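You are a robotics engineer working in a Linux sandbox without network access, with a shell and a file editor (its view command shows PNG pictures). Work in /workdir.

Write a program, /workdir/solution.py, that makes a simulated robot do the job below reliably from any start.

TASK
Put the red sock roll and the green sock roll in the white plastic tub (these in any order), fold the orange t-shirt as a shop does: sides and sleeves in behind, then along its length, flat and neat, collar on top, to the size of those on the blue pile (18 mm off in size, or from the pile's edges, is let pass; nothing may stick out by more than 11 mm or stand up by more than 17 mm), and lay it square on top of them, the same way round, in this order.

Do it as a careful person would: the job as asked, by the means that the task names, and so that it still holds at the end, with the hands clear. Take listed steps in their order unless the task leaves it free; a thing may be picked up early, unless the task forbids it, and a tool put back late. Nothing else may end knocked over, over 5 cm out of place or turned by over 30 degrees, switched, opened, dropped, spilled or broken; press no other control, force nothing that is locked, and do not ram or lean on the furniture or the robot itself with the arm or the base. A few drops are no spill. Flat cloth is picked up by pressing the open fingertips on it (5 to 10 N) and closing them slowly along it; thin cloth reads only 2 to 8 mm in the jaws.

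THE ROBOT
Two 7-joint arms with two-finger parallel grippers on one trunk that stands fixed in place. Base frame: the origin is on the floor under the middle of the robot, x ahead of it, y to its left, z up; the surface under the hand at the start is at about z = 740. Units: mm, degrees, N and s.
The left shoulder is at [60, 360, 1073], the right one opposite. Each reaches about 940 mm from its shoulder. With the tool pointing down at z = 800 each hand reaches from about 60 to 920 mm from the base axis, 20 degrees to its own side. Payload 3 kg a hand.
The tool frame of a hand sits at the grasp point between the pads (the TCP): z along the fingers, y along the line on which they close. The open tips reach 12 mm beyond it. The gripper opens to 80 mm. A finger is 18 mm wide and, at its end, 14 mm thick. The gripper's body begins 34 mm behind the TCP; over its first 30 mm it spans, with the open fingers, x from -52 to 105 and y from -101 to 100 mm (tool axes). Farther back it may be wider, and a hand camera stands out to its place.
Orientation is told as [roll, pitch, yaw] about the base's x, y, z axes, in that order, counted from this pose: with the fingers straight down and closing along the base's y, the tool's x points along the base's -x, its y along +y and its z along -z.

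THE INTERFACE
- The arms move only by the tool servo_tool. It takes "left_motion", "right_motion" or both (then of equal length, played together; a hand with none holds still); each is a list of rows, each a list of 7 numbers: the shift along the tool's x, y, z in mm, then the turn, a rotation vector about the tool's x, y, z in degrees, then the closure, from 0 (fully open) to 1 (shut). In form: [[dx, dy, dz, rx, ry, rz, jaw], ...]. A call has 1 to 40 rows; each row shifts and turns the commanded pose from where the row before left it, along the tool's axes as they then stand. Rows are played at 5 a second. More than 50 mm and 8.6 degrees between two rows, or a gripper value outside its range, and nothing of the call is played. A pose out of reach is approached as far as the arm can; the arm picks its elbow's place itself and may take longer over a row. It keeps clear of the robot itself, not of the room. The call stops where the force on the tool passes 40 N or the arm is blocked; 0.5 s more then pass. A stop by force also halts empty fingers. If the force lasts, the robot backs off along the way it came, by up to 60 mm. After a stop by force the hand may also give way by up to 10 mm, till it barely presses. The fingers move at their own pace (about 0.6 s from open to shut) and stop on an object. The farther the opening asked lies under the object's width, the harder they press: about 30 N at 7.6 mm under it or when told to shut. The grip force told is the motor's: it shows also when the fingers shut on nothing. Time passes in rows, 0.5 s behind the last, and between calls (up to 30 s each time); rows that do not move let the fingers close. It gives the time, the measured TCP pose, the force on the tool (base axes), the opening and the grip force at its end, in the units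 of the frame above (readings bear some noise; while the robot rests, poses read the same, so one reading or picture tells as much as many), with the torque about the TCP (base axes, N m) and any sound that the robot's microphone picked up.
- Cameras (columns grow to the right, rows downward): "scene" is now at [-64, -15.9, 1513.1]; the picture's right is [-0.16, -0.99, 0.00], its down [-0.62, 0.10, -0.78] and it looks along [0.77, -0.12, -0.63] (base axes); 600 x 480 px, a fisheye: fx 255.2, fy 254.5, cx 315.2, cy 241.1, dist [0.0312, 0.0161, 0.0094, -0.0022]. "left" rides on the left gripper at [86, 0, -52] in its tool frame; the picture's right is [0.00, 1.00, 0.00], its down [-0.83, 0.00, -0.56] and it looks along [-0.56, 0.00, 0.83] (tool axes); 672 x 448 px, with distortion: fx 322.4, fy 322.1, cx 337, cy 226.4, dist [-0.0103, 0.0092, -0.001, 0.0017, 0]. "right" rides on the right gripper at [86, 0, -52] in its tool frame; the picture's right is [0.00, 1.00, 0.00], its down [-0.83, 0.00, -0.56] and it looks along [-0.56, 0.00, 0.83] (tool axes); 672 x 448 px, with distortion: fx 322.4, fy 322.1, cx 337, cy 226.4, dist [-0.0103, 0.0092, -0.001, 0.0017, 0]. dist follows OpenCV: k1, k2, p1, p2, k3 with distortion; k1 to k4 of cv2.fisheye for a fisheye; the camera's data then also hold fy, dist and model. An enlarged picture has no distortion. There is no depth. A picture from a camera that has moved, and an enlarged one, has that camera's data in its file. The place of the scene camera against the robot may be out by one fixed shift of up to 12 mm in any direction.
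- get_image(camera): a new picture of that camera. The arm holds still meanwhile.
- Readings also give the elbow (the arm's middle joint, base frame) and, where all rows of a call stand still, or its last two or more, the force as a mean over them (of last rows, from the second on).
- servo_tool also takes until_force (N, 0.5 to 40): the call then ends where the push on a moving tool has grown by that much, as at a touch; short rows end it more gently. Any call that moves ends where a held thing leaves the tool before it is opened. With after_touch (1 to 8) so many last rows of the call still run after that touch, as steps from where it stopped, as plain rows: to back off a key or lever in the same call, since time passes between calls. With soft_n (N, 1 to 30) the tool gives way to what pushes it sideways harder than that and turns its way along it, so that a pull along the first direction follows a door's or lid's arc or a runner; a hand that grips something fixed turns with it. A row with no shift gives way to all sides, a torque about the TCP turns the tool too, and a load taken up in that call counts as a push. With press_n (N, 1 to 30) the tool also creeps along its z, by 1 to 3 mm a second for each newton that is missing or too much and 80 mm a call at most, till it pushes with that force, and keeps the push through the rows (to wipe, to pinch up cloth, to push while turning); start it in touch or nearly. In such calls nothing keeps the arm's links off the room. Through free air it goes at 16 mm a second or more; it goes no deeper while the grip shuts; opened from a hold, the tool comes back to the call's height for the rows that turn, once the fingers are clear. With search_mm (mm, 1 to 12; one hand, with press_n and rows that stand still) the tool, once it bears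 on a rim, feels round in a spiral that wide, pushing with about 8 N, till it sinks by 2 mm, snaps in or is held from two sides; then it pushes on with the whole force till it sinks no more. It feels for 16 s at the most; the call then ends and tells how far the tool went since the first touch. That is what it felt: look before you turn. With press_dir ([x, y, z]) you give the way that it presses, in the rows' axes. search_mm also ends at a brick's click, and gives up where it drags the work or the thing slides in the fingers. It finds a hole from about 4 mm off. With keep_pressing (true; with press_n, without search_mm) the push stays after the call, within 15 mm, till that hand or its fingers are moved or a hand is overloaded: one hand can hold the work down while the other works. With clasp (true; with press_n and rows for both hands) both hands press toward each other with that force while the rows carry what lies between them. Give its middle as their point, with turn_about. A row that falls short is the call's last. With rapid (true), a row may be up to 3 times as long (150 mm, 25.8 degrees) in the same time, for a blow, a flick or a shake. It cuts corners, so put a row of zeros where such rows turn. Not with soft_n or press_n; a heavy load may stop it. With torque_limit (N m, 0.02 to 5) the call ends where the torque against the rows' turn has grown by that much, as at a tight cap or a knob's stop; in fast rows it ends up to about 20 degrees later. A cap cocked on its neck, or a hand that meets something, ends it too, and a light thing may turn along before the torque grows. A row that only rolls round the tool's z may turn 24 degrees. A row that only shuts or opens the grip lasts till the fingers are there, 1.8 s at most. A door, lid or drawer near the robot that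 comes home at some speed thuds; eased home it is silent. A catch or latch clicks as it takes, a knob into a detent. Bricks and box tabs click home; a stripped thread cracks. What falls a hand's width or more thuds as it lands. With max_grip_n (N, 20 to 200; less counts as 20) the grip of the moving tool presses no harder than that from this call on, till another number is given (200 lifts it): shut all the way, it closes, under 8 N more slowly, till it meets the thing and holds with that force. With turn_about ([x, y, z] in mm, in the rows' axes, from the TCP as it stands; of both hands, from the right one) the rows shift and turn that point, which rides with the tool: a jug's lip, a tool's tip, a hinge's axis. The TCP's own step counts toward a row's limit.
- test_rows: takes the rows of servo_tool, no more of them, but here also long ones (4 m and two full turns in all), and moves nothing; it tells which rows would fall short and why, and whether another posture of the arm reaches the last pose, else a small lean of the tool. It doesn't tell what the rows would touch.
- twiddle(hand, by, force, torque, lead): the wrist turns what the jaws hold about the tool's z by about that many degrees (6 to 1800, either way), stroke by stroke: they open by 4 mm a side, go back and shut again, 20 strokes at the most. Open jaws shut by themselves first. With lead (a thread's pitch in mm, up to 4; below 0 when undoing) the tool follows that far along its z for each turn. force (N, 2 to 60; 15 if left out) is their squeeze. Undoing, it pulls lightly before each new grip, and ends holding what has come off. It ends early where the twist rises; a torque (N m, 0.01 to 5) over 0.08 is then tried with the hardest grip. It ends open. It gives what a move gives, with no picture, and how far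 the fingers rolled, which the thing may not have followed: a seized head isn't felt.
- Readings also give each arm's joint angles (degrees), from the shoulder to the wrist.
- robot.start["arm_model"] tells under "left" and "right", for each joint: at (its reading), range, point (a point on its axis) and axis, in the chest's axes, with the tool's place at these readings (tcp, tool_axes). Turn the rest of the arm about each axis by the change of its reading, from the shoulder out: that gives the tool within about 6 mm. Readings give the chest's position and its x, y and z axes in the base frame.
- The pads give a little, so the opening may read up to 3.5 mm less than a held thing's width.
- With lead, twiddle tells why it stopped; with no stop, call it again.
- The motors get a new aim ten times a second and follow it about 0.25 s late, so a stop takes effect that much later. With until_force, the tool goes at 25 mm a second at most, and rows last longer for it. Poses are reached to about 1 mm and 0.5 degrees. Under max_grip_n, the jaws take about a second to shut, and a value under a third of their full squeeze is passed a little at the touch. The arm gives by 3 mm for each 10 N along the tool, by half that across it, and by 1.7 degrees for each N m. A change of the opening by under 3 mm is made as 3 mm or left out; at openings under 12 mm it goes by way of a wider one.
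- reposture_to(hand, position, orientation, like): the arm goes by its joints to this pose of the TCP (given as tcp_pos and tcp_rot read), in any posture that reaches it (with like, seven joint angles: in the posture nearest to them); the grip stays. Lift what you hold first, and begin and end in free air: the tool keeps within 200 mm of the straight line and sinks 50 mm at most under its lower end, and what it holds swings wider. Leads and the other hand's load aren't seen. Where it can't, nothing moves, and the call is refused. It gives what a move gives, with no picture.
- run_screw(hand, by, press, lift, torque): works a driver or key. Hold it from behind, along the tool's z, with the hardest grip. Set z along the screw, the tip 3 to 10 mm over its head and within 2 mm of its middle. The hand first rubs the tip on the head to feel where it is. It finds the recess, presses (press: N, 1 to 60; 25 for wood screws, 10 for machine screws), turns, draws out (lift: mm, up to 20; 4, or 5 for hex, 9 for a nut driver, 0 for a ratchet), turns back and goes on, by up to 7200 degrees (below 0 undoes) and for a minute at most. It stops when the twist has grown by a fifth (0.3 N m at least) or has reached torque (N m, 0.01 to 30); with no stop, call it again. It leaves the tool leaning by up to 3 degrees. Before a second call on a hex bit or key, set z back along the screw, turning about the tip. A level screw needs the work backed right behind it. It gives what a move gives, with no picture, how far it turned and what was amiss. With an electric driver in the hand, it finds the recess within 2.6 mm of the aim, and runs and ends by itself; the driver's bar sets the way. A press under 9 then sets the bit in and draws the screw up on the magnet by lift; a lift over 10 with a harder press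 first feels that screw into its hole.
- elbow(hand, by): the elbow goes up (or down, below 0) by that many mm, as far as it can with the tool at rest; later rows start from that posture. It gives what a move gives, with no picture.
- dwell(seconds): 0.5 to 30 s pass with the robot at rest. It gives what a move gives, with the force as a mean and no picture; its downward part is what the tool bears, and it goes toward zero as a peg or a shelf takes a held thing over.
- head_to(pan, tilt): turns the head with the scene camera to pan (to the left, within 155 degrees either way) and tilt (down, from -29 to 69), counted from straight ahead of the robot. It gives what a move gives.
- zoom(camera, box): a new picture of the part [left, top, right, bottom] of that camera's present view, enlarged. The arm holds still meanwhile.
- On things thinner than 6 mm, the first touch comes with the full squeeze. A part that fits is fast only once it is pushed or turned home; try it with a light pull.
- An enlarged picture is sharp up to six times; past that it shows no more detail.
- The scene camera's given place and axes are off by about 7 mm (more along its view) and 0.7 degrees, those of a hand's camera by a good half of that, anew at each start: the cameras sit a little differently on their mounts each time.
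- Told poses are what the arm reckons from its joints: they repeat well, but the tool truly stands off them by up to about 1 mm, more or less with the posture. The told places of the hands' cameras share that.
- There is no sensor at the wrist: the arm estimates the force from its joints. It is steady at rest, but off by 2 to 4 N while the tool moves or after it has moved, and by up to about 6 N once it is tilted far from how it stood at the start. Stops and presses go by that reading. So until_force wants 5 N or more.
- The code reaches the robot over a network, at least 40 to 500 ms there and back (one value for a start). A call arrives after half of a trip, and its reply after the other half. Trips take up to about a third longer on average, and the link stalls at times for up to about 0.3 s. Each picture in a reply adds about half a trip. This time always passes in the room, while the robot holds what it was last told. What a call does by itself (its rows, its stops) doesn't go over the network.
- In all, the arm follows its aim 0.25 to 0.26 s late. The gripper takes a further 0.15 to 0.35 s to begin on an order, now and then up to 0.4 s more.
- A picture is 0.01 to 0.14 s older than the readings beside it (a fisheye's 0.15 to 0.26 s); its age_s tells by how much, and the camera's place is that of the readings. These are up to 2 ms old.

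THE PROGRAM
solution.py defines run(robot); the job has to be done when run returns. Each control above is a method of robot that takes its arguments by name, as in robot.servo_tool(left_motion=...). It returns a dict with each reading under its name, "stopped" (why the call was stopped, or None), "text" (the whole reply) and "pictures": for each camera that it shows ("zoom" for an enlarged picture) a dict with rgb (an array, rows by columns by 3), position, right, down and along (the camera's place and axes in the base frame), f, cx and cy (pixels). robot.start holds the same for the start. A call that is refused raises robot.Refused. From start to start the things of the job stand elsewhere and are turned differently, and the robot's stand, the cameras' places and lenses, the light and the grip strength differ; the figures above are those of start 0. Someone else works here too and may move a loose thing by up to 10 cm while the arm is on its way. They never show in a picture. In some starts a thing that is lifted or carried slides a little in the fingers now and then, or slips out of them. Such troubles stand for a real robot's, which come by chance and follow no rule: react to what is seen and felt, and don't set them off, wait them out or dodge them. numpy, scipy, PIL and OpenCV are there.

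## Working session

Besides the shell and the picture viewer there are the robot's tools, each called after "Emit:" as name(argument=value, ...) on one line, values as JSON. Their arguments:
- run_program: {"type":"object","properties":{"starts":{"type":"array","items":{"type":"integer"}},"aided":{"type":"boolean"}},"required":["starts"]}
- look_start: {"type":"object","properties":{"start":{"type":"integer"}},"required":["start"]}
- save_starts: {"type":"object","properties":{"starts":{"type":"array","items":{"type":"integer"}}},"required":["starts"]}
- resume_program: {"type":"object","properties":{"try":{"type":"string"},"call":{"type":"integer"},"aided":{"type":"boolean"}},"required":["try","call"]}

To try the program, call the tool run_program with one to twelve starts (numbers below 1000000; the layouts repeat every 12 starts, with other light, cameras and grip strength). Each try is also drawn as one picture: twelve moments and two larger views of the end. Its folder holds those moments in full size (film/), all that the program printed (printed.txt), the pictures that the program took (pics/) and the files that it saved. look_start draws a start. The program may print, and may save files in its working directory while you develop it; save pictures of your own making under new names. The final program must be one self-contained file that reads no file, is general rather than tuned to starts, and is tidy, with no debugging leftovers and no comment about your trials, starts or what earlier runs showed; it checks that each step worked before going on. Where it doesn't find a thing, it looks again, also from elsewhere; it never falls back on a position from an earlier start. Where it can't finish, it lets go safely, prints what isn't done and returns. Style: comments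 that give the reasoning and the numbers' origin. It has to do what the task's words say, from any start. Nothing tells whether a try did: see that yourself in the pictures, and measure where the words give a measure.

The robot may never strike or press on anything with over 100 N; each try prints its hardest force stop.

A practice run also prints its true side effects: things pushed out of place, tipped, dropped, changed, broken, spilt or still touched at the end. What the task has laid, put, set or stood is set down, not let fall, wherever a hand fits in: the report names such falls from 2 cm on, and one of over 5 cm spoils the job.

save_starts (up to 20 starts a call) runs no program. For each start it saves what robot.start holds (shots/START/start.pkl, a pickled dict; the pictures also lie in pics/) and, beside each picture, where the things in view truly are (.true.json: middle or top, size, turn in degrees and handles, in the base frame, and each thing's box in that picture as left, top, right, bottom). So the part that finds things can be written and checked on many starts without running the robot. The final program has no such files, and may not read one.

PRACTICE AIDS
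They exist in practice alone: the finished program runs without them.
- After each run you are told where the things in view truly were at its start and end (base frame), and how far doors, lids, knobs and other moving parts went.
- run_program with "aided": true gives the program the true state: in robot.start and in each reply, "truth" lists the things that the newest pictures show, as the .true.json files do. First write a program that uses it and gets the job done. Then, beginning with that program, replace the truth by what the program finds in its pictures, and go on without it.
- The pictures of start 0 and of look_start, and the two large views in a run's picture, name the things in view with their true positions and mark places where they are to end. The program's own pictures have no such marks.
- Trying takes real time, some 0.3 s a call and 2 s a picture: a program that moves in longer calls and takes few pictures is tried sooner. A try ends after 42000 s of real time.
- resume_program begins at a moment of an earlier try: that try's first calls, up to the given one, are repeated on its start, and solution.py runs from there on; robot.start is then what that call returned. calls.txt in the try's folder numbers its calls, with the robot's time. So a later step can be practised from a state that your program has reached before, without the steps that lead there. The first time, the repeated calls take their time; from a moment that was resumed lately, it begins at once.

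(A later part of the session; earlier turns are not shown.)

```bash
cd /workdir && cat src/f_outline.py src/g_cloth.py
```

```text
# ---------------------------------------------------------------- the shirt's outline
# Points of the flat shirt are given as (aside, down): mm from its middle line and from the line
# through the collar's tips. The figures are measured on pictures of the shirt lying flat.

NECK = [(0, 18), (30, 13), (57, 0), (69, 11)]
SHOULDER = [(152, 44), (215, 80)]
CUFF = [(273, 127), (222, 212)]
HALF_WIDTH, LENGTH = 180.0, 485.0


def mirrored(points):
    return [(-aside, down) for aside, down in reversed(points)]


# Stretches of the outline, all running round the shirt the same way, for the side with aside > 0.
TOP_PART = mirrored(NECK[1:]) + NECK + SHOULDER
SLEEVE_PART = NECK + SHOULDER + CUFF
HEM_PART = [(HALF_WIDTH, LENGTH - 140), (HALF_WIDTH, LENGTH), (HALF_WIDTH - 170, LENGTH)]


class Lie:
    """How a flat part of the shirt lies: where its pattern's origin is, and the bearing of "down"."""

    def __init__(self, origin, turn, misfit=0.0):
        self.origin, self.turn, self.misfit = np.asarray(origin, float), turn, misfit

    def at(self, points):
        points = np.asarray(points, float)
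        return self.origin + points[..., 1:] * heading(self.turn) - points[..., :1] * across(heading(self.turn))

    def pattern(self, points):
        d = np.asarray(points, float) - self.origin
        return np.stack([-d @ across(heading(self.turn)), d @ heading(self.turn)], -1)


class Sight:
    """The shirt as one picture shows it on the level plane at height z."""

    def __init__(self, picture, z, front):
        self.picture, self.z = picture, z
        found = patches(opened(plan(picture, z, coloured(picture, "orange")) > 0.5, 3), 2500.0)
        if not found:
            raise Trouble("the shirt is not in view")
        self.mask = found[0]
        self.points = points_of(self.mask)
        # Where the cloth hangs over the table's edge or leaves the picture, its outline tells nothing.
        shown = plan(picture, z, unhidden(picture).astype(np.float32)) > 0.9
        self.known = (cv2.erode(shown.astype(np.uint8), np.ones((5, 5))) > 0) & (PLAN_X[:, None] > front)
        depth = [cv2.distanceTransform(m.astype(np.uint8), cv2.DIST_L2, 5) for m in (~self.mask, self.mask)]
        self.outside = GRID * (depth[0] - depth[1] + self.mask - 0.5)
        contours = cv2.findContours(self.mask.astype(np.uint8), cv2.RETR_EXTERNAL, cv2.CHAIN_APPROX_NONE)[0]
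        columns, rows = max(contours, key=len)[:, 0].T
        self.rim = to_base(rows, columns)[self.known[rows, columns]]

    def _errors(self, points, wanted, order):
        """By how much points are farther out of the cloth than wanted. Unseen ones count as 6 mm."""
        columns, rows = np.moveaxis(to_plan(points), -1, 0)
        error = map_coordinates(self.outside, [rows, columns], order=order, mode="nearest") - wanted
        return np.where(map_coordinates(self.known, [rows, columns], order=0), error, 6.0)

    def fit(self, part, side, turn, leeway):
        """The lie at which a stretch of the pattern, on that side (1 or -1), best follows the outline.

        Probes 4 mm inside and outside of the stretch are tried all along the outline and at all
        turns within the leeway, and the best tries are refined. The misfit is their mean error in mm.
        """
        corners = np.array(part, float)
        run = np.r_[0.0, np.cumsum(np.linalg.norm(np.diff(corners, axis=0), axis=1))]
        line = np.stack([np.interp(np.arange(0.0, run[-1], 8.0), run, c) for c in corners.T], 1)
        step = np.gradient(line, axis=0)
        outward = np.c_[step[:, 1], -step[:, 0]] / np.linalg.norm(step, axis=1)[:, None]
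        probes = np.vstack([line + 4 * outward, line - 4 * outward]) * (side, 1)
        wanted = np.repeat([4.0, -4.0], len(line))
        anchor = line[len(line) // 4] * (side, 1)
        tries = []
        for angle in np.arange(turn - leeway, turn + leeway + 1, 5.0):
            shape = Lie((0, 0), angle).at(probes - anchor)
            cost = np.minimum(np.abs(self._errors(self.rim[::3, None] + shape, wanted, 0)), 12).mean(1)
            tries.append((cost.min(), *self.rim[::3][cost.argmin()], angle))
        lies = []
        for _, *guess in sorted(tries)[:3]:
            best = least_squares(lambda g: self._errors(Lie(g[:2], g[2]).at(probes - anchor), wanted, 1), guess,
                                 loss="cauchy", f_scale=2.0, x_scale=(1, 1, 0.4), max_nfev=20)
            lies.append(Lie(Lie(best.x[:2], best.x[2]).at(-anchor), best.x[2], np.minimum(np.abs(best.fun), 12).mean()))
        return min(lies, key=lambda lie: lie.misfit)

    def tip(self, direction):
        """The shirt's farthest point that way, and the direction from it into the cloth."""
        reach = self.points @ direction
        tip = self.points[reach > reach.max() - 3].mean(0)
        return tip, unit(self.points[np.linalg.norm(self.points - tip, axis=1) < 45].mean(0) - tip)

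    def edge(self, lie, side, begin, end):
        """How far aside, at those two distances down, the straight line along one long edge runs."""
        aside, down = lie.pattern(self.points).T
        steps = np.arange(begin, end, 10.0)
        bands = [(d + 5, (side * aside[(down >= d) & (down < d + 10)]).max()) for d in steps if ((down >= d) & (down < d + 10)).any()]
        at, reach = np.array(bands).T
        line = least_squares(lambda k: np.interp(at, (begin, end), k) - reach, [np.median(reach)] * 2, loss="cauchy", f_scale=2.0)
        return side * line.x

    def ends(self, lie, aside):
        """How far down the cloth begins and ends on the line that far aside."""
        across_line, down = lie.pattern(self.points).T
        down = down[np.abs(across_line - aside) < 4]
        if len(down) < 100:
            raise Trouble("the shirt is not where its outline said")
        return np.percentile(down, [0.2, 99.8]) + (-GRID / 2, GRID / 2)

    def ring(self, lie):
        """How much darker than the cloth beside it the seam is that only the front's collar has.

        That seam follows an ellipse 67 mm wide and 70 mm deep. It is sought within 8 mm of there,
        on the near side only, since a folded sleeve may lie on the other.
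        """
        light = np.log(cv2.GaussianBlur(self.picture["rgb"][..., 1].astype(np.float32), (0, 0), 0.5) + 3)
        angles = np.radians(np.arange(-62.0, 0.0, 1.0))
        shifts = np.mgrid[-8:9:1.0, -3:14:1.0].reshape(2, -1).T[:, None]

        def along(grown):
            flat = lie.at(shifts + np.c_[(67 + grown) * np.sin(angles), (70 + grown) * np.cos(angles)])
            columns, rows = project(self.picture, np.dstack([flat, np.full(flat.shape[:2], self.z)]))
            return map_coordinates(light, [rows, columns], order=1, mode="nearest")

        return np.clip((along(-4.0) + along(9.0)) / 2 - along(0.0), -0.1, 0.1).mean(1).max()


# ---------------------------------------------------------------- handling cloth

PINCH_FORCE = 8.0                             # flat cloth wants 5 to 10 N
PINCH = 40.0                                  # opening that gathers a ridge of 20 mm between the pads
RIDGE = PINCH / 2
LOOSE = 48.0                                  # opening that lets a bunch of cloth go
AJAR = 16.0                                   # and one that just frees a ridge
PLY = 0.95                                    # what each ply of cloth adds to the reading of shut jaws


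def pinch_pose(cell, hand, xy, ridge, opening=PINCH, slack=0.0):
    """The best pose that pinches up a ridge with about that bearing at the flat point xy.

    The hand leans where reach or the things on the table ask for it, rather about the line of
    closing than along it, since both tips should touch.
    """
    options = [(abs(tilt) + 3 * abs(cant) + 0.8 * abs(off) + 0.1 * abs(yaw - ridge), yaw, tilt, cant)
               for off in np.arange(-slack, slack + 1, 10.0) for k in range(-2, 3)
               for yaw in [ridge + off + 180 * k] if yaw_fits(hand, xy, yaw)
               for tilt in range(-36, 21, 4) for cant in (-12, -6, 0, 6, 12)]
    for _, yaw, tilt, cant in sorted(options):
        p = touching(pose(xy, TABLE, yaw, opening, tilt * heading(yaw) + cant * across(heading(yaw))))
        if wrist_distance(hand, p) <= WRIST_REACH and clearance(p, cell.obstacles()) >= 5:
            return p
    raise Trouble("the %s hand cannot pinch at %s" % (hand, np.round(xy)))


def pinch(cell, plies=4, **grips):
    """Press the open tips on the cloth and shut them. A hand that caught too little tries again, wider and slower.

    A ridge of both the shirt's front and back has four plies. Held by one of them, the other would slide askew.
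    """
    arms = cell.arms

    def above(height, speed):
        return {**{h: drawn_back(p, height) for h, p in grips.items()}, "speed": speed}

    arms.must(above(85, ROW_SHIFT), above(35, 25), above(8, 14))
    for closing_rows, wider in ((1, 8.0), (3, 18.0), (3, None)):
        here = {h: arms.at(h) for h in grips}
        # Pressing creeps at 16 mm a second or more. Seven rows cover the last 8 mm and build up the force.
        if not arms.go({**here, "rows": 7}, {**{h: changed(p, opening=SHUT) for h, p in here.items()}, "rows": closing_rows},
                       press_n=PINCH_FORCE):
            arms.go({h: changed(arms.at(h), opening=SHUT) for h in grips})
        least = (plies - 1) * PLY if wider else 0.0
        grips = {h: p for h, p in grips.items() if not arms.holds(h) or arms.width(h) < least}
        if not grips:
            return
        if wider:
            opened_wider = {h: changed(arms.at(h), opening=p[6] + wider) for h, p in grips.items()}
            arms.go({h: drawn_back(changed(p, opening=SHUT), 4) for h, p in opened_wider.items()},
                    {h: drawn_back(p, 4) for h, p in opened_wider.items()}, {h: drawn_back(p, 8) for h, p in opened_wider.items()})
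    raise Trouble("a pinch caught no cloth")


def pinch_tip(cell, hand, tip, inward):
    """Take a corner of the shirt, with the ridge running into the cloth."""
    ridge = -90 * SIDE[hand] + wrap(bearing(inward) + 90 * SIDE[hand])
    pinch(cell, **{hand: pinch_pose(cell, hand, tip + 17 * inward, ridge, 46.0, slack=40.0)})


def carry(cell, *legs, **options):
    """Move hands that hold the shirt, and make sure that they still do."""
    holding = [h for h in HANDS if cell.arms.holds(h)]
    done = cell.arms.go(*legs, **options)
    if not all(cell.arms.holds(h) for h in holding if cell.arms.opening[h] == SHUT):
        raise Trouble("the shirt slipped out of the fingers")
    if not done and not options:
        raise Trouble("a move with the shirt was cut short: %s" % (cell.arms.now["stopped"] or "out of reach"))
    return done


def release(poses):
    """The legs that let the cloth go at these poses and rise from it."""
    loose = {h: changed(p, opening=LOOSE) for h, p in poses.items() if h in HANDS}
    return [loose, {**{h: changed(p, z=p[2] + 40) for h, p in loose.items()}, "speed": 20},
            {h: changed(p, z=max(p[2] + 60, CLEAR)) for h, p in loose.items()}]


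def lay_off(poses, forward, stroke):
    """The legs that let a fold's edge go, so that it falls that way.

    As the fingers open, the hand moves on by the stroke, lest the rear one push the cloth back.
    """
    ajar = {h: changed(p, opening=AJAR) for h, p in poses.items() if h in HANDS}
    wide = {h: changed(p, xy=p[:2] + stroke * forward, opening=AJAR + 40) for h, p in ajar.items()}
    return [ajar, {**wide, "rows": 3 if stroke else 1}, {**{h: changed(p, z=p[2] + 40) for h, p in wide.items()}, "speed": 16},
            {h: changed(p, z=p[2] + 105) for h, p in wide.items()}]


def keep_one(cell):
    """Open and park the hands, but for one that has hold of the shirt. Returns that hand, or None."""
    arms = cell.arms
    kept = next((h for h in HANDS if arms.holds(h)), None)
    idle = [h for h in HANDS if h != kept]
    arms.go({h: changed(arms.at(h), opening=OPEN) for h in idle})
    cell.travel(**{h: cell.parked(h) for h in idle})
    return kept


def look(cell, hand, y, z=TABLE + 3):
    return Sight(cell.view(hand, y), z, cell.front + 4)
```

```bash
cd /workdir && cat src/h_open.py
```

```text
# ---------------------------------------------------------------- opening the shirt out
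# The lowest point of a hanging cloth is a corner, and a cloth that is trailed onto the table lies
# with that corner bare at its end. From a cuff it is the opposite corner of the hem. Held by
# those two, the other sleeve hangs free, and its shoulder is on the same side as the hem corner.
# Held by that shoulder and that corner, the whole shirt hangs open.

DIAGONAL = 520.0                              # cuff to hem corner is 577 mm, less the grips and some slack
FOLD = 112.0                                  # a fold pinched here comes to lie 98 mm aside
SHOULDER_GRIP, HEM_GRIP = (FOLD, 44.0), (FOLD, LENGTH - 14)       # a whole finger inside the edge
SIDE_SPAN = HEM_GRIP[1] - SHOULDER_GRIP[1]
CUFF_HANG = CUFF[0][0] + FOLD - RIDGE         # how low the far cuff hangs from a fold's line
HEM_AT = 372.0                                # as far left as the right hand can follow
FARTHEST = 878.0                              # reach along the table from the shoulder, leaning 33 degrees
PILE_WAITS = -425.0                           # from here a quarter turn brings the pile up to the folded shirt
FITS = 3.0                                    # a flat part fits the pattern to 1 or 2 mm, any other to 4 or more
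FRONT_RING = 0.04                             # the front's collar seam reads 0.07 to 0.09, plain cloth 0.015


def empty_basket(cell):
    """Lift the heap out and trail it onto the table between the pile and the basket."""
    arms = cell.arms
    for height in (53.0, 35.0, 20.0, 20.0, None):
        picture = cell.view("left", cell.boxes["basket"].middle[1], -6.0)
        basket = cell.find("basket", "left", picture)
        cloth = points_of(opened(plan(picture, TABLE + 40, coloured(picture, "orange")) > 0.5, 5))
        cloth = cloth[basket.gap(cloth) < -12]
        if len(cloth) * GRID ** 2 < 400:
            return
        if height is None:
            raise Trouble("the shirt is still in the basket")
        middle = cloth[np.argmin(np.linalg.norm(cloth - cloth.mean(0), axis=1))]
        along, aside = basket.local(middle)
        middle = basket.middle + np.clip(along, -120, 120) * heading(basket.turn) + np.clip(aside, -65, 65) * across(heading(basket.turn))
        grip = pose(middle, TABLE + height, basket.turn, PINCH)
        begin = max(cell.boxes["pile"].corners()[:, 1].max() + 50, -300.0)
        last = pose((660.0, basket.corners()[:, 1].min() - 70), TABLE + 60, 0.0, SHUT)
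        try:
            arms.must({"left": changed(grip, z=CLEAR), "right": cell.parked("right")}, {"left": grip, "speed": 25},
                      {"left": changed(grip, opening=SHUT)})
            if arms.holds("left"):
                # The heap hangs 250 mm low. It goes down more gently than 45 degrees, so its end trails.
                carry(cell, {"left": pose(middle, TABLE + 350, 0.0, SHUT)}, {"left": changed(last, xy=(660.0, begin), z=TABLE + 300)},
                      {"left": changed(last, xy=(660.0, begin + 15), z=TABLE + 265)}, {"left": last, "speed": 40}, *release({"left": last}))
        except Trouble as trouble:
            print("emptying the basket:", trouble)
            let_go(cell)


def make_room(cell):
    """Push the basket and the pile out of the way, and choose where along the table the shirt is to lie."""
    basket, pile = cell.boxes["basket"], cell.boxes["pile"]
    cell.move_basket(basket.moved((905 + basket.length / 2, max(basket.middle[1], 240.0)), 0.0), 25.0)
    if pile.middle[1] > PILE_WAITS + 25:
        cell.slide_pile("pile", pile.moved((pile.middle[0] - 10, PILE_WAITS), pile.turn), 25.0)
    cell.hem = min(HEM_AT, cell.left_edge - 20)
    # While the shirt is spread, its shoulder has to pass the tub.
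    passing = cell.boxes["tub"].corners()[:, 1].max() + 50 + LENGTH - SHOULDER_GRIP[1]
    cell.lane = min(max(cell.hem - 18, passing), cell.left_edge - 20) - (LENGTH - HEM_GRIP[1]) - SIDE_SPAN / 2


def trail(cell, hand, *legs):
    """Hang the shirt from the hand and trail it toward the hand's side, then go on with the legs."""
    def spot(x, y, height):
        return {hand: pose((x, 20.0 + y * SIDE[hand]), TABLE + height, -55.0 * SIDE[hand], SHUT)}

    # The shirt hangs 550 mm low from a corner. The hand stays high enough to keep it off the pile.
    here = cell.arms.at(hand)
    carry(cell, {hand: changed(here, z=max(here[2], TABLE + 150)), OTHER[hand]: cell.parked(OTHER[hand])},
          spot(700, -80, 610), {**spot(720, -110, 590), "rows": 2}, spot(690, 60, 480), spot(650, 220, 390), *legs)


def let_go(cell):
    """Lay the shirt on the middle of the table if a hand has it, and open both hands."""
    hand = keep_one(cell)
    if hand:
        last = {hand: pose((660.0, 20.0 + 100 * SIDE[hand]), TABLE + 90, -55.0 * SIDE[hand], SHUT)}
        trail(cell, hand, last, *release(last))


def take_end(cell, hand):
    """Trail the shirt from the hand and take its end with the other."""
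    other, side = OTHER[hand], SIDE[hand]
    trail(cell, hand, {hand: pose((600.0, 20.0 + 330 * side), TABLE + 280, -55.0 * side, SHUT)})
    pinch_tip(cell, other, *look(cell, other, 20.0 - 80 * side, TABLE + 4).tip(heading(-100 * side)))


def pair(x, y, span, height, lead=(0.0, 0.0), yaw=85.0):
    """Both shut hands side by side about y. The left one is ahead by lead, in x and in height."""
    return {"left": pose((x + lead[0], y + span / 2), TABLE + height + lead[1], -yaw, SHUT),
            "right": pose((x, y - span / 2), TABLE + height, yaw, SHUT)}


def draw_apart(cell, place, span):
    """Lift the shirt to place(span). False if it comes taut before the hands are that far apart."""
    arms = cell.arms
    sure = min(np.linalg.norm(arms.at("left")[:3] - arms.at("right")[:3]) + 20, span - 10)
    carry(cell, {h: changed(arms.at(h), z=max(arms.at(h)[2], TABLE + 80)) for h in HANDS}, place(sure))
    return carry(cell, {**place(span), "speed": 5}, until_force=10)


def lay_diagonal(cell, y):
    """Trail the part below the taut diagonal onto the table, away from its edge, and let the right hand go."""
    # That part hangs 340 mm low. Its end is drawn over the table's front edge, which smooths it.
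    end = {"left": pose((860.0, y + 230), TABLE + 75, -85.0, SHUT), "right": pose((830.0, y - 220), TABLE + 60, 85.0, SHUT)}
    carry(cell, pair(cell.front - 40, y, DIAGONAL, 400), pair(cell.front - 40, y, DIAGONAL, 270), pair(660, y, DIAGONAL, 170),
          pair(825, y + 10, DIAGONAL - 20, 95), end, *release({"right": end["right"]}))


def find_shirt(cell):
    """A sight of the whole shirt, wherever it lies on the table."""
    for hand, y in (("right", -120.0), ("left", 150.0), ("right", -400.0), ("left", 400.0)):
        try:
            sight = look(cell, hand, y, TABLE + 6)
        except Trouble:
            continue
        middle = sight.points[:, 1].mean()
        return sight if abs(middle - y) < 120 else look(cell, "left" if middle > 0 else "right", middle, TABLE + 6)
    raise Lost("the shirt is not on the table")


def take_by_side(cell, tries):
    """End with the right hand on a shoulder and the left on the hem corner below it."""
    arms = cell.arms
    y = max(60.0, cell.boxes["pile"].corners()[:, 1].max() + 255)
    for attempt in range(tries):
        try:
            if not any(arms.holds(h) for h in HANDS):
                pinch_tip(cell, "right", *find_shirt(cell).tip(heading(-90 + 35 * (attempt % 3))))
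            hand = "right" if arms.holds("right") else "left"
            take_end(cell, hand)
            if not draw_apart(cell, lambda span: pair(720, 40, span, 420), DIAGONAL):
                # The first grip was not on a corner, but the second is.
                carry(cell, {hand: changed(arms.at(hand), opening=OPEN)}, {hand: cell.parked(hand)})
                continue
            lay_diagonal(cell, y)
            sight = look(cell, "right", y - 90)
            lie, mirror = sight.fit(SLEEVE_PART, -1, 38.0, 45.0), sight.fit(SLEEVE_PART, 1, -38.0, 45.0)
            note("sleeve", lie, mirror)
            if lie.misfit < min(mirror.misfit, FITS):
                pinch(cell, right=pinch_pose(cell, "right", lie.at((-FOLD, SHOULDER_GRIP[1])), lie.turn, slack=30.0))
                return
            if mirror.misfit < FITS:          # the left hand had the cuff: begin again from the free sleeve
                arms.must(*release({"left": arms.at("left")}), {"left": cell.parked("left")})
                tip = mirror.at(CUFF[0])
                pinch_tip(cell, "right", tip, unit(mirror.at((200.0, 140.0)) - tip))
        except Trouble as trouble:
            print("opening the shirt:", trouble)
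            keep_one(cell)
    raise Trouble("the shirt could not be opened out")


def spread(cell, lead, further):
    """Draw the shirt over the table's front edge, away from the robot, which smooths its near side.

    What lay beyond the grips comes to lie on top. The left hand is ahead by lead along the cloth if it
    holds the hem's corner, not the fold's line. The right one ends that much further on than the left.
    """
    def at(x, height, slope):
        poses = pair(cell.front + x, cell.lane, SIDE_SPAN, height, lead * heading(slope))
        farthest = shoulder("right")[0] + np.sqrt(FARTHEST ** 2 - (poses["right"][1] - shoulder("right")[1]) ** 2)
        poses["right"][0] = min(poses["right"][0] + further * max(x, 0) / 300, farthest)
        return poses

    draw_apart(cell, lambda span: pair(620, cell.lane, span, CUFF_HANG + 40, (0.0, lead)), SIDE_SPAN)
    end = at(300 if lead else 310, 35, 35)
    carry(cell, at(-60, CUFF_HANG + 20, 90), at(-60, 200, 90), at(70, 120, 55), {**at(260, 70, 40), "speed": 40},
          {**end, "speed": 25}, *release(end))


def open_out(cell, tries):
    """Lay the shirt face down with its collar to the right and its far side folded in.

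    Returns the sight of it, and the lies of its near sleeve and of its near hem corner.
    """
    cell.arms.raise_elbows()
    take_by_side(cell, tries)
    spread(cell, 60.0, 0.0)
    for turned in range(4):
        sight = look(cell, "left", cell.lane - 20)
        top, hem = sight.fit(TOP_PART, -1, 90.0, 30.0), sight.fit(HEM_PART, -1, 90.0, 30.0)
        right, left = top.at((-FOLD, SHOULDER_GRIP[1])), hem.at((-FOLD, HEM_GRIP[1]))
        span, misfit = np.linalg.norm(left - right), max(top.misfit, hem.misfit)
        note("spread", top, hem, span, sight.ring(top))
        # If the shirt is smooth, its two ends agree on how it lies, to 3 degrees and 17 mm.
        smooth = abs(top.turn - hem.turn) < 5.5 and np.linalg.norm(top.origin - hem.origin) < 30
        if turned and smooth and sight.ring(top) < FRONT_RING and misfit < FITS:
            return sight, top, hem
        if turned == 3 or misfit > FITS + 1.5 or not SIDE_SPAN - 80 < span < SIDE_SPAN + 25:
            break
        # Taken by the near fold's line and spread again, the shirt turns over with that side folded in.
        ridge = bearing(left - right)
        pinch(cell, right=pinch_pose(cell, "right", right, ridge), left=pinch_pose(cell, "left", left, ridge - 180))
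        spread(cell, 0.0, 52.0)               # far enough for the near cuff to come onto the table
    raise Trouble("the shirt does not lie open")
```

```bash
cd /workdir && cat src/i_fold.py src/x15.py src/spy.py src/starts.py; cat fake.py
```

```text
# ---------------------------------------------------------------- folding
# The shirt lies face down along the table, collar to the right, with its far side folded in.
# The near side is folded in too, then the collar's half is laid over the hem's. The hands cannot
# turn that packet without spoiling it, so the pile is turned to meet it, and back afterwards.

WIDTH = 208.0                                 # the pile's shirts look 205 to 215 mm wide
PACKET = 236.0                                # and 228 to 244 mm long
INSET = 18.0                                  # the near fold lies this far inside the table's edge
LOOP = 9.0                                    # cloth that goes into the round of a fold
SIDE_DEPTH, SIDE_PINCH, SIDE_STROKE = 12.0, 30.0, 20.0
SHOULDER_DEPTH, SHOULDER_PINCH, ARCH, STROKE = 4.0, 30.0, 180.0, 20.0
SHORT = 6.0                                   # the collar's tips are to end this far short of the hem
NOSE_PINCH, NOSE_LIFT, NOSE_STROKE = 30.0, 100.0, 0.0
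APART = 182.0                                 # least distance at which the arms pass each other
NEAR_POSTURE = [0, 10, 0, 145, -25, -5, 25]   # joint angles of the near arm with its elbow up and out


def fold_near_side(cell, sight, top, hem):
    """Draw the shirt in by its near cuff and hem corner, and lay that side over.

    Each hand gathers the edge into a ridge that runs along the fold, which unfolds when it is let go.
    """
    span = (60.0, LENGTH - 20)
    fold = top.at(np.c_[sight.edge(top, 1, *span), span])
    lie = Lie(fold[0], bearing(fold[1] - fold[0]))
    grips = {"right": top.at((SIDE_DEPTH + 4 - CUFF[0][0], CUFF[0][1] + 3)), "left": hem.at((SIDE_DEPTH - HALF_WIDTH, LENGTH - 11))}
    for grip in grips.values():               # the outer finger has to come down on the table
        grip[0] = max(grip[0], cell.front + 5 + SIDE_PINCH / 2)
    aside, down = (dict(zip(grips, v)) for v in lie.pattern(list(grips.values())).T)
    flap = {h: -aside[h] - SIDE_PINCH / 2 - WIDTH for h in HANDS}     # from the fold to the inner finger
    note("far fold", top.pattern(fold[0]), hem.pattern(fold[1]), lie, flap["right"], flap["left"], grips["right"])
    if not (95 < flap["right"] < 170 and 20 < flap["left"] < 85):
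        raise Trouble("the far side is not folded as it should be")
    pinch(cell, **{h: pinch_pose(cell, h, grips[h], lie.turn - 180 * (h == "left"), SIDE_PINCH) for h in HANDS})
    held = {h: cell.arms.at(h) for h in HANDS}

    def at(share, rise, speed):
        return {**{h: pose((cell.front + INSET - flap[h] + share * (2 * flap[h] - LOOP), cell.hem - 11 - down["left"] + down[h]),
                           TABLE + 14 + 6 * share + rise * (flap[h] - 14), p[3] + 90 - lie.turn, SHUT) for h, p in held.items()}, "speed": speed}

    # The arc stays a tenth inside the circle about the fold, so that the rest of the shirt is not pulled.
    end = at(1, 0, 18)
    carry(cell, {h: changed(p, z=TABLE + 14) for h, p in held.items()}, at(0, 0, 26),
          at(0.12, 0.55, 30), at(0.5, 0.85, 30), at(0.85, 0.55, 30), end, *lay_off(end, heading(0), SIDE_STROKE))


def end_spots(far, near):
    """How far aside the two hands touch an end of the folded shirt, whose edges lie there."""
    spare = max(0.0, APART - (far - near - 18)) / 2
    return np.array([far - 11 + spare, near + 7 - spare])


def pinch_ends(cell, spots, ridge, opening):
    """Pinch the right end of the folded shirt, the left hand at the far spot. Returns the two poses.

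    The arms pass each other only if the far hand leans no more than its reach needs and the near
    one leans back, with their cameras turned away from each other.
    """
    grips = {}
    for hand, spot, turn, tilt in zip(HANDS, spots, (ridge - 20, ridge + 8), (0.0, 29.0)):
        # A small cant brings the outer finger down to the table while the inner one is on the cloth.
        p = pose(spot, TABLE, turn - 180 * (hand == "left"), opening, 3 * across(heading(turn)) + tilt * heading(turn))
        while wrist_distance(hand, p) > WRIST_REACH - 7 and tilt < 40:
            p[4:6] += heading(turn)
            tilt += 1
        # A leaning finger touches with its rear corner.
        grips[hand] = touching(changed(p, xy=spot + min(tilt, 8) * heading(turn)))
    ready = {h: changed(p, xy=p[:2] + (0, 130 * SIDE[h]), z=CLEAR + 60) for h, p in grips.items()}
    cell.travel(**ready)
    cell.arms.reposture("right", ready["right"], NEAR_POSTURE)
    cell.arms.raise_elbows()
    pinch(cell, **grips)
    return {h: cell.arms.at(h) for h in HANDS}


def part_hands(cell):
    """Take the hands apart, each toward its own side, before they go anywhere else."""
    cell.travel(**{h: changed(p, xy=p[:2] + (0, 130 * SIDE[h]), z=max(p[2], CLEAR + 40)) for h in HANDS for p in [cell.arms.at(h)]})


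def lengthwise(sight):
    """The box round a folded shirt that lies along the table, and a lie at its middle."""
    box = box_round(sight.points, TABLE).turned_like(90.0)
    return box, Lie(box.middle, box.turn)


def fold_in_half(cell):
    """Take the shoulders and lay them on the hem."""
    from_above_hem = look(cell, "left", cell.hem - 30, TABLE + 6)
    sight = look(cell, "left", cell.hem - 290, TABLE + 6)
    box, lie = lengthwise(sight)
    near, far = (sight.edge(lie, side, -200.0, 220.0) for side in (-1, 1))
    collar, hem = -box.length / 2, np.median([from_above_hem.ends(lie, aside)[1] for aside in range(-80, 81, 20)])
    note("strip", box, near, far, far - near, hem - collar, [from_above_hem.ends(lie, aside)[1] - hem for aside in range(-80, 81, 20)])
    if np.abs(far - near - WIDTH).max() > 45 or abs(hem - collar - LENGTH) > 35:
        raise Trouble("the sides are not folded as they should be")
    middle = (far + near) / 2
    edges = np.array([(aside, sight.ends(lie, np.clip(aside, near[0] + 9, far[0] - 9))[0]) for aside in end_spots(far[0], near[0])])
    note("shoulders", edges - (0, collar))
    held = pinch_ends(cell, lie.at(edges + (0, SHOULDER_DEPTH)), lie.turn - 90, SHOULDER_PINCH)
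    # The cloth in the pinch unfolds forward when it is let go, so the hands stop that much short.
    ways = {h: lie.at((middle[1] - middle[0], hem - SHORT + collar - 2 * edge - SHOULDER_DEPTH - SHOULDER_PINCH / 2)) - lie.origin
            for h, edge in zip(HANDS, edges[:, 1])}

    def at(angle, speed):
        share = (1 - np.cos(np.radians(angle))) / 2
        return {**{h: changed(p, xy=p[:2] + share * ways[h], z=TABLE + 22 + np.sin(np.radians(angle)) * (ARCH - 22), lean=p[4:6] * (h == "right"))
                   for h, p in held.items()}, "speed": speed}

    # On a low arch the stiff strip would push its own hem along.
    end = at(180, 22)
    carry(cell, *(at(angle, 38) for angle in (25, 55, 90, 125, 155)), end, *lay_off(end, heading(lie.turn), STROKE))
    part_hands(cell)


def see_packet(cell):
    sight = look(cell, "left", cell.hem - 120, TABLE + 14)
    box, lie = lengthwise(sight)
    near, far = (sight.edge(lie, side, -90.0, 90.0) for side in (-1, 1))
    note("packet", box, near, far, far - near, [sight.ends(lie, a) for a in (-80, -55, 0, 55, 80)])
    if abs(box.length - PACKET) > 45 or abs(box.width - WIDTH) > 45:
        raise Trouble("the shirt is not folded to the pile's size")
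    return sight, box, lie, near, far


def bring_pile(cell, packet):
    """Turn the pile the same way round as the packet, and push it up to the packet's fold."""
    cell.travel(left=cell.parked("left"))
    pile = cell.find("pile", "right")

    def behind(gap):
        middle = packet.middle - (packet.length / 2 + gap + pile.length / 2) * heading(packet.turn)
        # Any farther out, the arms would meet at the pile's far end.
        return pile.moved((min(middle[0], cell.front + 125), middle[1]), packet.turn)

    cell.turn_pile("pile", packet.turn, 1)
    cell.slide_pile("pile", behind(135.0), 16.0)
    # The last gap leaves just room for the hands to pinch the fold.
    cell.push_pile("pile", 0, 0.0, [behind(72.0)])
    note("pile", cell.boxes["pile"], behind(72.0))


def draw_onto_pile(cell, hands=HANDS):
    """Take the packet by the ends of its fold and draw it up onto the pile."""
    sight, box, lie, near, far = see_packet(cell)
    pile = cell.boxes["pile"]
    asides = end_spots(far[0], near[0]) if len(hands) == 2 else np.array([(far[0] + near[0]) / 2])
    # The outer finger comes down just clear of the fold.
    nose = np.mean([sight.ends(lie, np.clip(aside, near[0] + 22, far[0] - 22))[0] for aside in asides])
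    spots = lie.at(np.c_[asides, [nose + NOSE_PINCH / 2 - 5] * len(asides)])
    if len(hands) == 2:
        held = pinch_ends(cell, spots, lie.turn - 90, NOSE_PINCH)
    else:
        cell.travel(left=cell.parked("left"))
        pinch(cell, right=pinch_pose(cell, "right", spots[0], lie.turn - 90, NOSE_PINCH))
        held = {"right": cell.arms.at("right")}
    goal = Lie(pile.middle, pile.turn).at(np.c_[asides - (far + near).mean() / 2, [NOSE_PINCH - 12 - box.length / 2] * len(asides)])
    ways = dict(zip(hands, goal - spots))
    length = np.linalg.norm(np.mean(goal - spots, axis=0))

    def at(left, height, speed):
        # The way across is made up in the first 140 mm, so that the rest trails in line with the pile.
        moved = {h: way + left * heading(pile.turn) for h, way in ways.items()}
        if left > length - 140:
            moved = {h: (way + (length - 140) * heading(pile.turn)) * (length - left) / 140 for h, way in ways.items()}
        # Toward the end the near hand cants to the right, to keep its wrist off the far arm.
        cant = 10 * (1 - left / length) * heading(pile.turn) * (len(hands) == 2)
        return {**{h: changed(p, xy=p[:2] + moved[h], z=TABLE + height, lean=(p[4:6] + cant) * (h == "right")) for h, p in held.items()}, "speed": speed}

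    top = pile.top - TABLE
    end = at(0, top + 12, 16)
    carry(cell, at(length - 10, 45, 20), at(length - 50, NOSE_LIFT, 30), at(length - 140, NOSE_LIFT, 30), at(70, (NOSE_LIFT + top + 30) / 2, 30),
          at(20, top + 22, 24), end, *lay_off(end, -heading(pile.turn), NOSE_STROKE))
    if len(hands) == 2:
        part_hands(cell)


def put_back(cell):
    """Return what was pushed aside."""
    if "pile" in cell.home:
        cell.travel(left=cell.parked("left"))
        cell.boxes["full pile"] = cell.boxes["pile"]
        cell.turn_pile("full pile", cell.home["pile"].turn, -1)
        cell.slide_pile("full pile", cell.home["pile"], 25.0)
    if "basket" in cell.home:
        cell.move_basket(cell.home["basket"], 28.0)

def note(what, *a):
    print(what, *[("[%s %.1f m%.1f]" % (x.origin, x.turn, x.misfit)) if isinstance(x, Lie) else "[%s %.1f %.0fx%.0f]" % (x.middle, x.turn, x.length, x.width) if isinstance(x, Box) else str(np.round(np.array(x, float), 3 if np.size(x) == 1 else 0).tolist()) for x in a])

def which(robot):
    return min(STARTS, key=lambda n: np.linalg.norm(np.array(STARTS[n]) - np.r_[robot.start["left_tcp_pos"], robot.start["right_tcp_pos"]]))

def side_views(cell, hand, middle, top):
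    cell.travel(**{hand: pose(middle + (-150, 0), top + 80, 0, OPEN, (22, 0))}); cell.picture(hand)
    cell.travel(**{hand: pose(middle + (0, 200 * SIDE[hand]), top + 80, -90 * SIDE[hand], OPEN, (0, -25 * SIDE[hand]))}); cell.picture(hand)
    print("sides")

def inspect(cell, name):
    pile = cell.boxes[name]
    sight = look(cell, "right", pile.middle[1], pile.top + 14)
    note("stacked", box_round(sight.points, 0).turned_like(pile.turn), pile)
    side_views(cell, "right", pile.middle, pile.top)

def run(robot):
    global SIDE_DEPTH, SIDE_PINCH, SIDE_STROKE, ARCH, STROKE, NOSE_PINCH, NOSE_LIFT, NOSE_STROKE
    cell = Cell(robot); arms = cell.arms
    n = which(robot)
    SIDE_DEPTH, SIDE_PINCH = ((12.0, 30.0), (8.0, 24.0))[n % 2]
    SIDE_STROKE = (20.0, 40.0, 0.0)[n % 3]
    STROKE = (20.0, 0.0, 40.0)[n // 2 % 3]
    ARCH = (180.0, 205.0, 160.0)[n // 4]
    NOSE_PINCH = (26.0, 38.0)[n // 3 % 2]; NOSE_LIFT = (80.0, 120.0)[n // 2 % 2]; NOSE_STROKE = (0.0, 20.0)[n // 6]
    hands = ("right",) if n in (1, 6, 8) else HANDS
    print("variant", n, "side", SIDE_DEPTH, SIDE_PINCH, SIDE_STROKE, "g", STROKE, ARCH, "nose", NOSE_PINCH, NOSE_LIFT, NOSE_STROKE, hands)
    try:
        cell.survey()
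        put_socks_away(cell)
        empty_basket(cell)
        make_room(cell); note("room", cell.boxes["basket"], cell.boxes["pile"], cell.lane)
        fold_near_side(cell, *open_out(cell, 2))
        fold_in_half(cell)
        box = see_packet(cell)[1]
        side_views(cell, "left", box.middle, TABLE + 10)
        bring_pile(cell, box)
        draw_onto_pile(cell, hands)
        cell.travel(left=cell.parked("left"))
        inspect(cell, "pile")
    except (Trouble, Lost) as t:
        print("TROUBLE", t); peek(cell)
        return
    try:
        put_back(cell); note("back", *cell.boxes.values(), *cell.home.values())
        inspect(cell, "full pile")
    except Trouble as t:
        print("TROUBLE", t)


import time as _time, json as _json
_LOG = open("log.txt", "a"); _ST = open("state.jsonl", "a")
def print(*a):
    _LOG.write(" ".join(str(x) for x in a) + "\n"); _LOG.flush()
np.set_printoptions(precision=1, suppress=True, linewidth=200)
PEEK = globals().get("PEEK", False)
_CELL = []
_init = Cell.__init__
def _init2(self, robot):
    _init(self, robot); _CELL.append(self)
Cell.__init__ = _init2
def _box(b): return [list(map(float, b.middle)), float(b.turn), float(b.length), float(b.width), float(b.top)]
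def _dump(n):
    if _CELL:
        c = _CELL[-1]
        _ST.write(_json.dumps(dict(n=n, errors={h: list(map(float, e)) for h, e in c.errors.items()}, boxes={k: _box(b) for k, b in c.boxes.items()},
            home={k: _box(b) for k, b in getattr(c, "home", {}).items()}, front=None if c.front is None else float(c.front), left_edge=float(min(c.left_edge, 9999)), lane=float(getattr(c, "lane", 0) or 0), hem=float(c.hem or 0),
            yaw={h: float(v) for h, v in c.arms.yaw.items()}, opening={h: float(v) for h, v in c.arms.opening.items()})) + "\n"); _ST.flush()
def restore(robot, s):
    c = Cell(robot); c.errors = {h: np.array(e) for h, e in s["errors"].items()}; c.boxes = {k: Box(*b) for k, b in s["boxes"].items()}
    c.home = {k: Box(*b) for k, b in s["home"].items()}; c.front = c.arms.front = s["front"]; c.left_edge = s.get("left_edge", 9999); c.lane = s["lane"]; c.hem = s["hem"]; c.arms.yaw = s["yaw"]; c.arms.opening = s["opening"]
    robot._n = s["n"]
    return c
def peek(cell, box=(165, 70, 465, 370)):
    cell.robot.zoom(camera="scene", box=list(box))
class Spy:
    def __init__(self, robot):
        self._r = robot; self.start = robot.start; self.Refused = robot.Refused; self._t = robot.start["time"]; self._n = 0; self._w = _time.time()
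    def __getattr__(self, name):
        def call(**k):
            _dump(self._n)
            r = getattr(self._r, name)(**k); self._n += 1
            s = "  #%d %s t=%.1f(+%.1f) w=%.0f" % (self._n, name[:5], r.get("time", self._t), r.get("time", self._t) - self._t, _time.time() - self._w); self._t = r.get("time", self._t)
            if name == "servo_tool":
                s += " %dr " % len(k.get("left_motion") or k.get("right_motion")) + " ".join(n for n in k if "motion" not in n)
                for h in HANDS:
                    if h + "_motion" in k:
                        s += " %s%s%s w%.1f F%s" % (h[0].upper(), np.round(r[h + "_tcp_pos"]).astype(int), np.round(r[h + "_tcp_rot"]).astype(int), r[h + "_width"], np.round(r[h + "_ft_force"]).astype(int)) + " e%s" % np.round(r[h + "_elbow"]).astype(int) + (" q%s" % np.round(r[h + "_joint angles"]).astype(int) if abs(r["left_tcp_pos"][1] - r["right_tcp_pos"][1]) < 100 else "")
                s += " " + " ".join(l[:170] for l in r["text"].split("\n") if not l.startswith(("time", "left_", "right_", "chest", "head", "left joints", "right joints", "truth", "stops so far")))
            elif name in ("elbow", "reposture_to"):
                h = k["hand"]; s += " %s %s%s e%s q%s " % (h, np.round(r[h + "_tcp_pos"]).astype(int), np.round(r[h + "_tcp_rot"]).astype(int), np.round(r[h + "_elbow"]).astype(int), np.round(r[h + "_joint angles"]).astype(int))
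                s += " ".join(l[:170] for l in r["text"].split("\n") if not l.startswith(("time", "left_", "right_", "chest", "head", "left joints", "right joints", "truth", "stops so far")))
            elif name in ("get_image", "zoom"):
                s += " " + k["camera"]
                for t in r.get("truth") or []:
                    if "orange" in t.get("name", "") and t["lies_open"] != 0.19: s += " TRUTH %s top %d open %.2f" % (np.array(t["own_corners"] + [t["neck"]]).astype(int).tolist(), t["top_z"], t["lies_open"]) + (" CORNERS %s" % np.array(t["corners"]).astype(int).tolist() if t["lies_open"] < 0.65 else "")
                    if "blue" in t.get("name", "") and t["centre"][2] > 765: s += " BLUE %s %s" % (t["centre"][:2], t["yaw"])
            print(s)
            if PEEK and name == "servo_tool" and not set(k) & {"press_n"} and any(0.8 < r[h + "_width"] < 14 and r[h + "_tcp_pos"][2] > 880 for h in HANDS):
                self.zoom(camera="scene", box=[165, 70, 465, 370])
            return r
        return call
_run = run
def run(robot):
    spy = Spy(robot)
    try:
        if robot.start['time'] == 0 and globals().get("HEAD", True): spy.head_to(pan=3, tilt=35)
        _run(spy)
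    except Exception:
        import traceback; print(traceback.format_exc()); raise
    finally:
        _dump(spy._n)
STARTS = {0: [545.5, 212.6, 1009.0, 554.6, -268.7, 1054.1], 1: [491.5, 246.2, 1016.5, 484.8, -238.6, 1046.6], 2: [630.7, 153.4, 1027.9, 520.1, -386.0, 1070.1], 3: [590.6, 192.9, 1078.1, 453.2, -250.1, 1059.1], 4: [509.1, 160.0, 1071.2, 579.6, -391.1, 1039.8], 5: [488.6, 231.0, 1041.3, 514.2, -210.0, 1103.0], 6: [494.9, 312.0, 1102.9, 586.3, -130.0, 1047.1], 7: [632.7, 236.1, 1012.6, 591.1, -218.1, 1082.3], 8: [531.1, 284.5, 1080.6, 539.8, -138.9, 1001.5], 9: [496.2, 163.3, 1031.3, 526.0, -207.1, 1048.0], 10: [457.5, 251.2, 1060.6, 390.0, -619.2, 1037.3], 11: [524.5, 148.6, 1073.9, 549.4, -300.8, 1090.0], 12: [485.4, 258.2, 1062.3, 611.2, -235.1, 1056.7], 13: [604.5, 237.2, 1019.7, 591.6, -205.0, 1027.5], 14: [566.4, 95.6, 1105.5, 583.3, -332.5, 1013.5], 15: [643.2, 238.5, 1067.3, 522.7, -262.2, 1103.9], 16: [516.0, 186.2, 1020.0, 610.3, -277.3, 1012.6], 17: [582.9, 203.3, 1080.1, 572.1, -347.0, 1093.2], 18: [421.1, 352.2, 1103.4, 573.2, -154.5, 1096.7], 19: [582.4, 236.3, 1067.0, 575.2, -223.7, 1081.9]}
"""kinematic stand-in for the robot, with drawn pictures: checks code paths and reach only"""
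import sys, glob, pickle, numpy as np, cv2, kin
from scipy.spatial.transform import Rotation as Rot
from layouts import L
def load(tail):
    g={}; src=''.join(open(f).read() for f in sorted(glob.glob('/workdir/src/[a-y]_*.py')))+(open('/workdir/src/starts.py').read()+open(tail).read() if tail else '')
    open('/tmp/sol.py','w').write(src); exec(compile(src,'/tmp/sol.py','exec'),g); return g
DOWN=np.diag([-1.,1,-1])
class Fake:
    class Refused(Exception): pass
    def __init__(s,g,n,ik=True):
        s.g=g; s.start=pickle.load(open(f'/workdir/shots/{n}/start.pkl','rb')); s.ik=ik
        s.p={h:np.array(s.start[h+'_tcp_pos'],float) for h in('left','right')}; s.R={h:DOWN.copy() for h in s.p}; s.w={h:80. for h in s.p}; s.q={h:None for h in s.p}
        B=g['Box']; l=dict(L[n]); l.setdefault('pile',(678,-334,-90))
        s.box={'pile':B(l['pile'][:2],l['pile'][2]+90,226,205,781),'basket':B(l['basket'][:2],l['basket'][2]+90,310,234,800),'tub':B(l['tub'][:2],l['tub'][2],182,129,785)}
        s.edge=l['pile'][1]+910; s.shirt=s.box['basket'].middle+np.array([[-90,-70],[90,-70],[90,70],[-90,70]]); s.z=780; s.t=0; s.grip=4.0
    def reply(s):
        r={'stopped':None,'text':'','time':s.t}
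        for h in s.p:
            r[h+'_tcp_pos']=s.p[h].copy(); r[h+'_tcp_rot']=Rot.from_matrix(s.R[h]@DOWN).as_euler('xyz',degrees=True); r[h+'_width']=s.w[h]; r[h+'_ft_force']=[0,0,0]; r[h+'_elbow']=[0,0,0]
        return r
    def servo_tool(s,left_motion=None,right_motion=None,**k):
        M={h:m for h,m in(('left',left_motion),('right',right_motion)) if m}; n=len(next(iter(M.values()))); assert n<=40 and all(len(m)==n for m in M.values())
        for i in range(n):
            for h,m in M.items():
                r=np.array(m[i]); assert np.linalg.norm(r[:3])<=50 and np.linalg.norm(r[3:6])<=8.6,(h,r)
                s.p[h]=s.p[h]+s.R[h]@r[:3]; s.R[h]=s.R[h]@Rot.from_rotvec(r[3:6],degrees=True).as_matrix(); s.w[h]=max(80*(1-r[6]),s.grip)
                if s.ik and np.abs(r[:6]).max()>0.01:
                    s.q[h],e,a,_=kin.ik(h,s.p[h],s.R[h],s.q[h],it=22)
                    if e>3 or a>2: print('  !! IK',h,np.round(s.p[h]),np.round(Rot.from_matrix(s.R[h]@DOWN).as_euler('xyz',degrees=True)),'err %.0f %.0f'%(e,a),np.round(s.q[h]))
                P=s.p[h]+s.g['BODY']@s.R[h].T
                c=min([P[P[:,0]>520,2].min(initial=999)-740]+[np.maximum(b.gap(P),P[:,2]-b.top).min() for b in s.box.values()])
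                if c<3: print('  !! body',h,np.round(s.p[h]),'%.0f'%c)
            d=np.linalg.norm(s.p['left']-s.p['right'])
            if d<250 and not getattr(s,'close',0): print('  !! hands %.0f'%d,np.round(s.p['left']),np.round(s.p['right']))
        s.t+=n*0.2+1.0
        return s.reply()
    def elbow(s,**k): return s.reply()
    def reposture_to(s,**k): return s.reply()
    def get_image(s,camera):
        R=s.R[camera]; pic=dict(position=s.p[camera]+R@[86,0,-52],right=R@[0,1,0],down=R@[-.829,0,-.559],along=R@[-.559,0,.829],f=322.,cx=337.,cy=226.)
        im=np.full((448,672,3),60,np.uint8)
        def poly(P,z,c):
            P=np.asarray(P,float); P=np.vstack([np.linspace(a,b,12) for a,b in zip(P,np.roll(P,-1,0))]); Q=np.c_[P,np.full(len(P),z)]
            Q=Q[(Q-pic['position'])@pic['along']>20]
            if len(Q)>2: cv2.fillPoly(im,[np.round(np.clip(np.stack(s.g['project'](pic,Q),1),-5000,5000)*16).astype(np.int32)],c,cv2.LINE_AA,4)
        poly([[530,s.edge],[1370,s.edge],[1370,s.edge-1200],[530,s.edge-1200]],740,(160,128,92))
        for n,c in(('pile',(70,92,122)),('basket',(130,128,120)),('tub',(190,188,176))):
            for z in np.linspace(745,s.box[n].top,5): poly(s.box[n].corners(),z,c)
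        poly(s.shirt,s.z,(210,143,66)); pic['rgb']=im; s.last=im
        return dict(s.reply(),pictures={camera:pic})
def stage(g,f):
    half=g['NECK']+g['SHOULDER']+g['CUFF']+[(187,200),(180,260),(180,g['LENGTH'])]; full=np.array(half+g['mirrored'](half),float); Lie=g['Lie']
    def after(name,fn,before=None):
        old=g[name]
        def new(*a,**k):
            print('>>',name,'t=%.0f'%f.t)
            if before: before(*a)
            r=old(*a,**k); fn(*a); return r
        g[name]=new
    def put(P,z=743): f.shirt=P; f.z=z
    g['mount_errors']=lambda p:{h:np.zeros(6) for h in f.p}; g['put_socks_away']=lambda c:c.find('tub','right')
    y=f.box['basket'].middle[1]-117
    oc=g['carry']
    def carry(cell,*l,**k):
        if f.z==780: put(np.array([[650,y-330],[740,y-200],[700,y-60],[580,y-100]]))
        return oc(cell,*l,**k)
    g['carry']=carry
    after('take_end',lambda *a:0,lambda *a:put(np.array([[690,130],[700,-50],[600,-200],[590,0]])))
    after('lay_diagonal',lambda c,y:put(Lie((612,y-142),38).at(full)))
    after('spread',lambda c,lead,fur:put(Lie((745,c.lane-257),88).at(np.clip(full,(-999,0),(130,999))) if lead else Lie((808,c.lane-250),95).at(np.clip(full,(-999,0),(107,999)))))
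    after('fold_near_side',lambda c,*a:put(Lie((653,c.hem-485),90).at(np.clip(full,(-105,0),(105,999)))))
    after('fold_in_half',lambda c:(put(g['Box']((653,c.hem-118),90,236,206,0).corners(),754),setattr(f,'close',0)),lambda *a:setattr(f,'close',1))
    after('draw_onto_pile',lambda *a:(put(f.box['pile'].corners(),795),setattr(f,'close',0)),lambda *a:setattr(f,'close',1))
    g['Sight'].ring=lambda s,lie:0.08 if lie.turn<92 else 0.0; g['peek']=lambda *a:0
    sl=g['Cell'].push
    def push(self,name,hand,contact,places):
        goal=places[-1]; print('>> push',name,np.round(goal.middle),'%.0f'%goal.turn,'t=%.0f'%f.t); full=name; name=name.split()[-1]
        keep=f.box.pop(name); fd=self.find
        def find(*a): 
            if name=='pile' and f.z>790: f.shirt=keep.moved(goal.middle,goal.turn).corners()
            f.box[name]=keep.moved(goal.middle,goal.turn); del self.find; return fd(*a)
        self.find=find; return sl(self,full,hand,contact,places)
    g['Cell'].push=push
if __name__=='__main__':
    np.set_printoptions(precision=1,suppress=True,linewidth=200)
    for n in map(int,sys.argv[2:]):
        print('=====',n); g=load(sys.argv[1] if sys.argv[1]!='-' else None); f=Fake(g,n); stage(g,f)
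        try: g['run'](f)
        except KeyError as e: print('KeyError',e); cv2.imwrite('/workdir/view/m.png',f.last[...,::-1])
        print('t=%.0f'%f.t)
```

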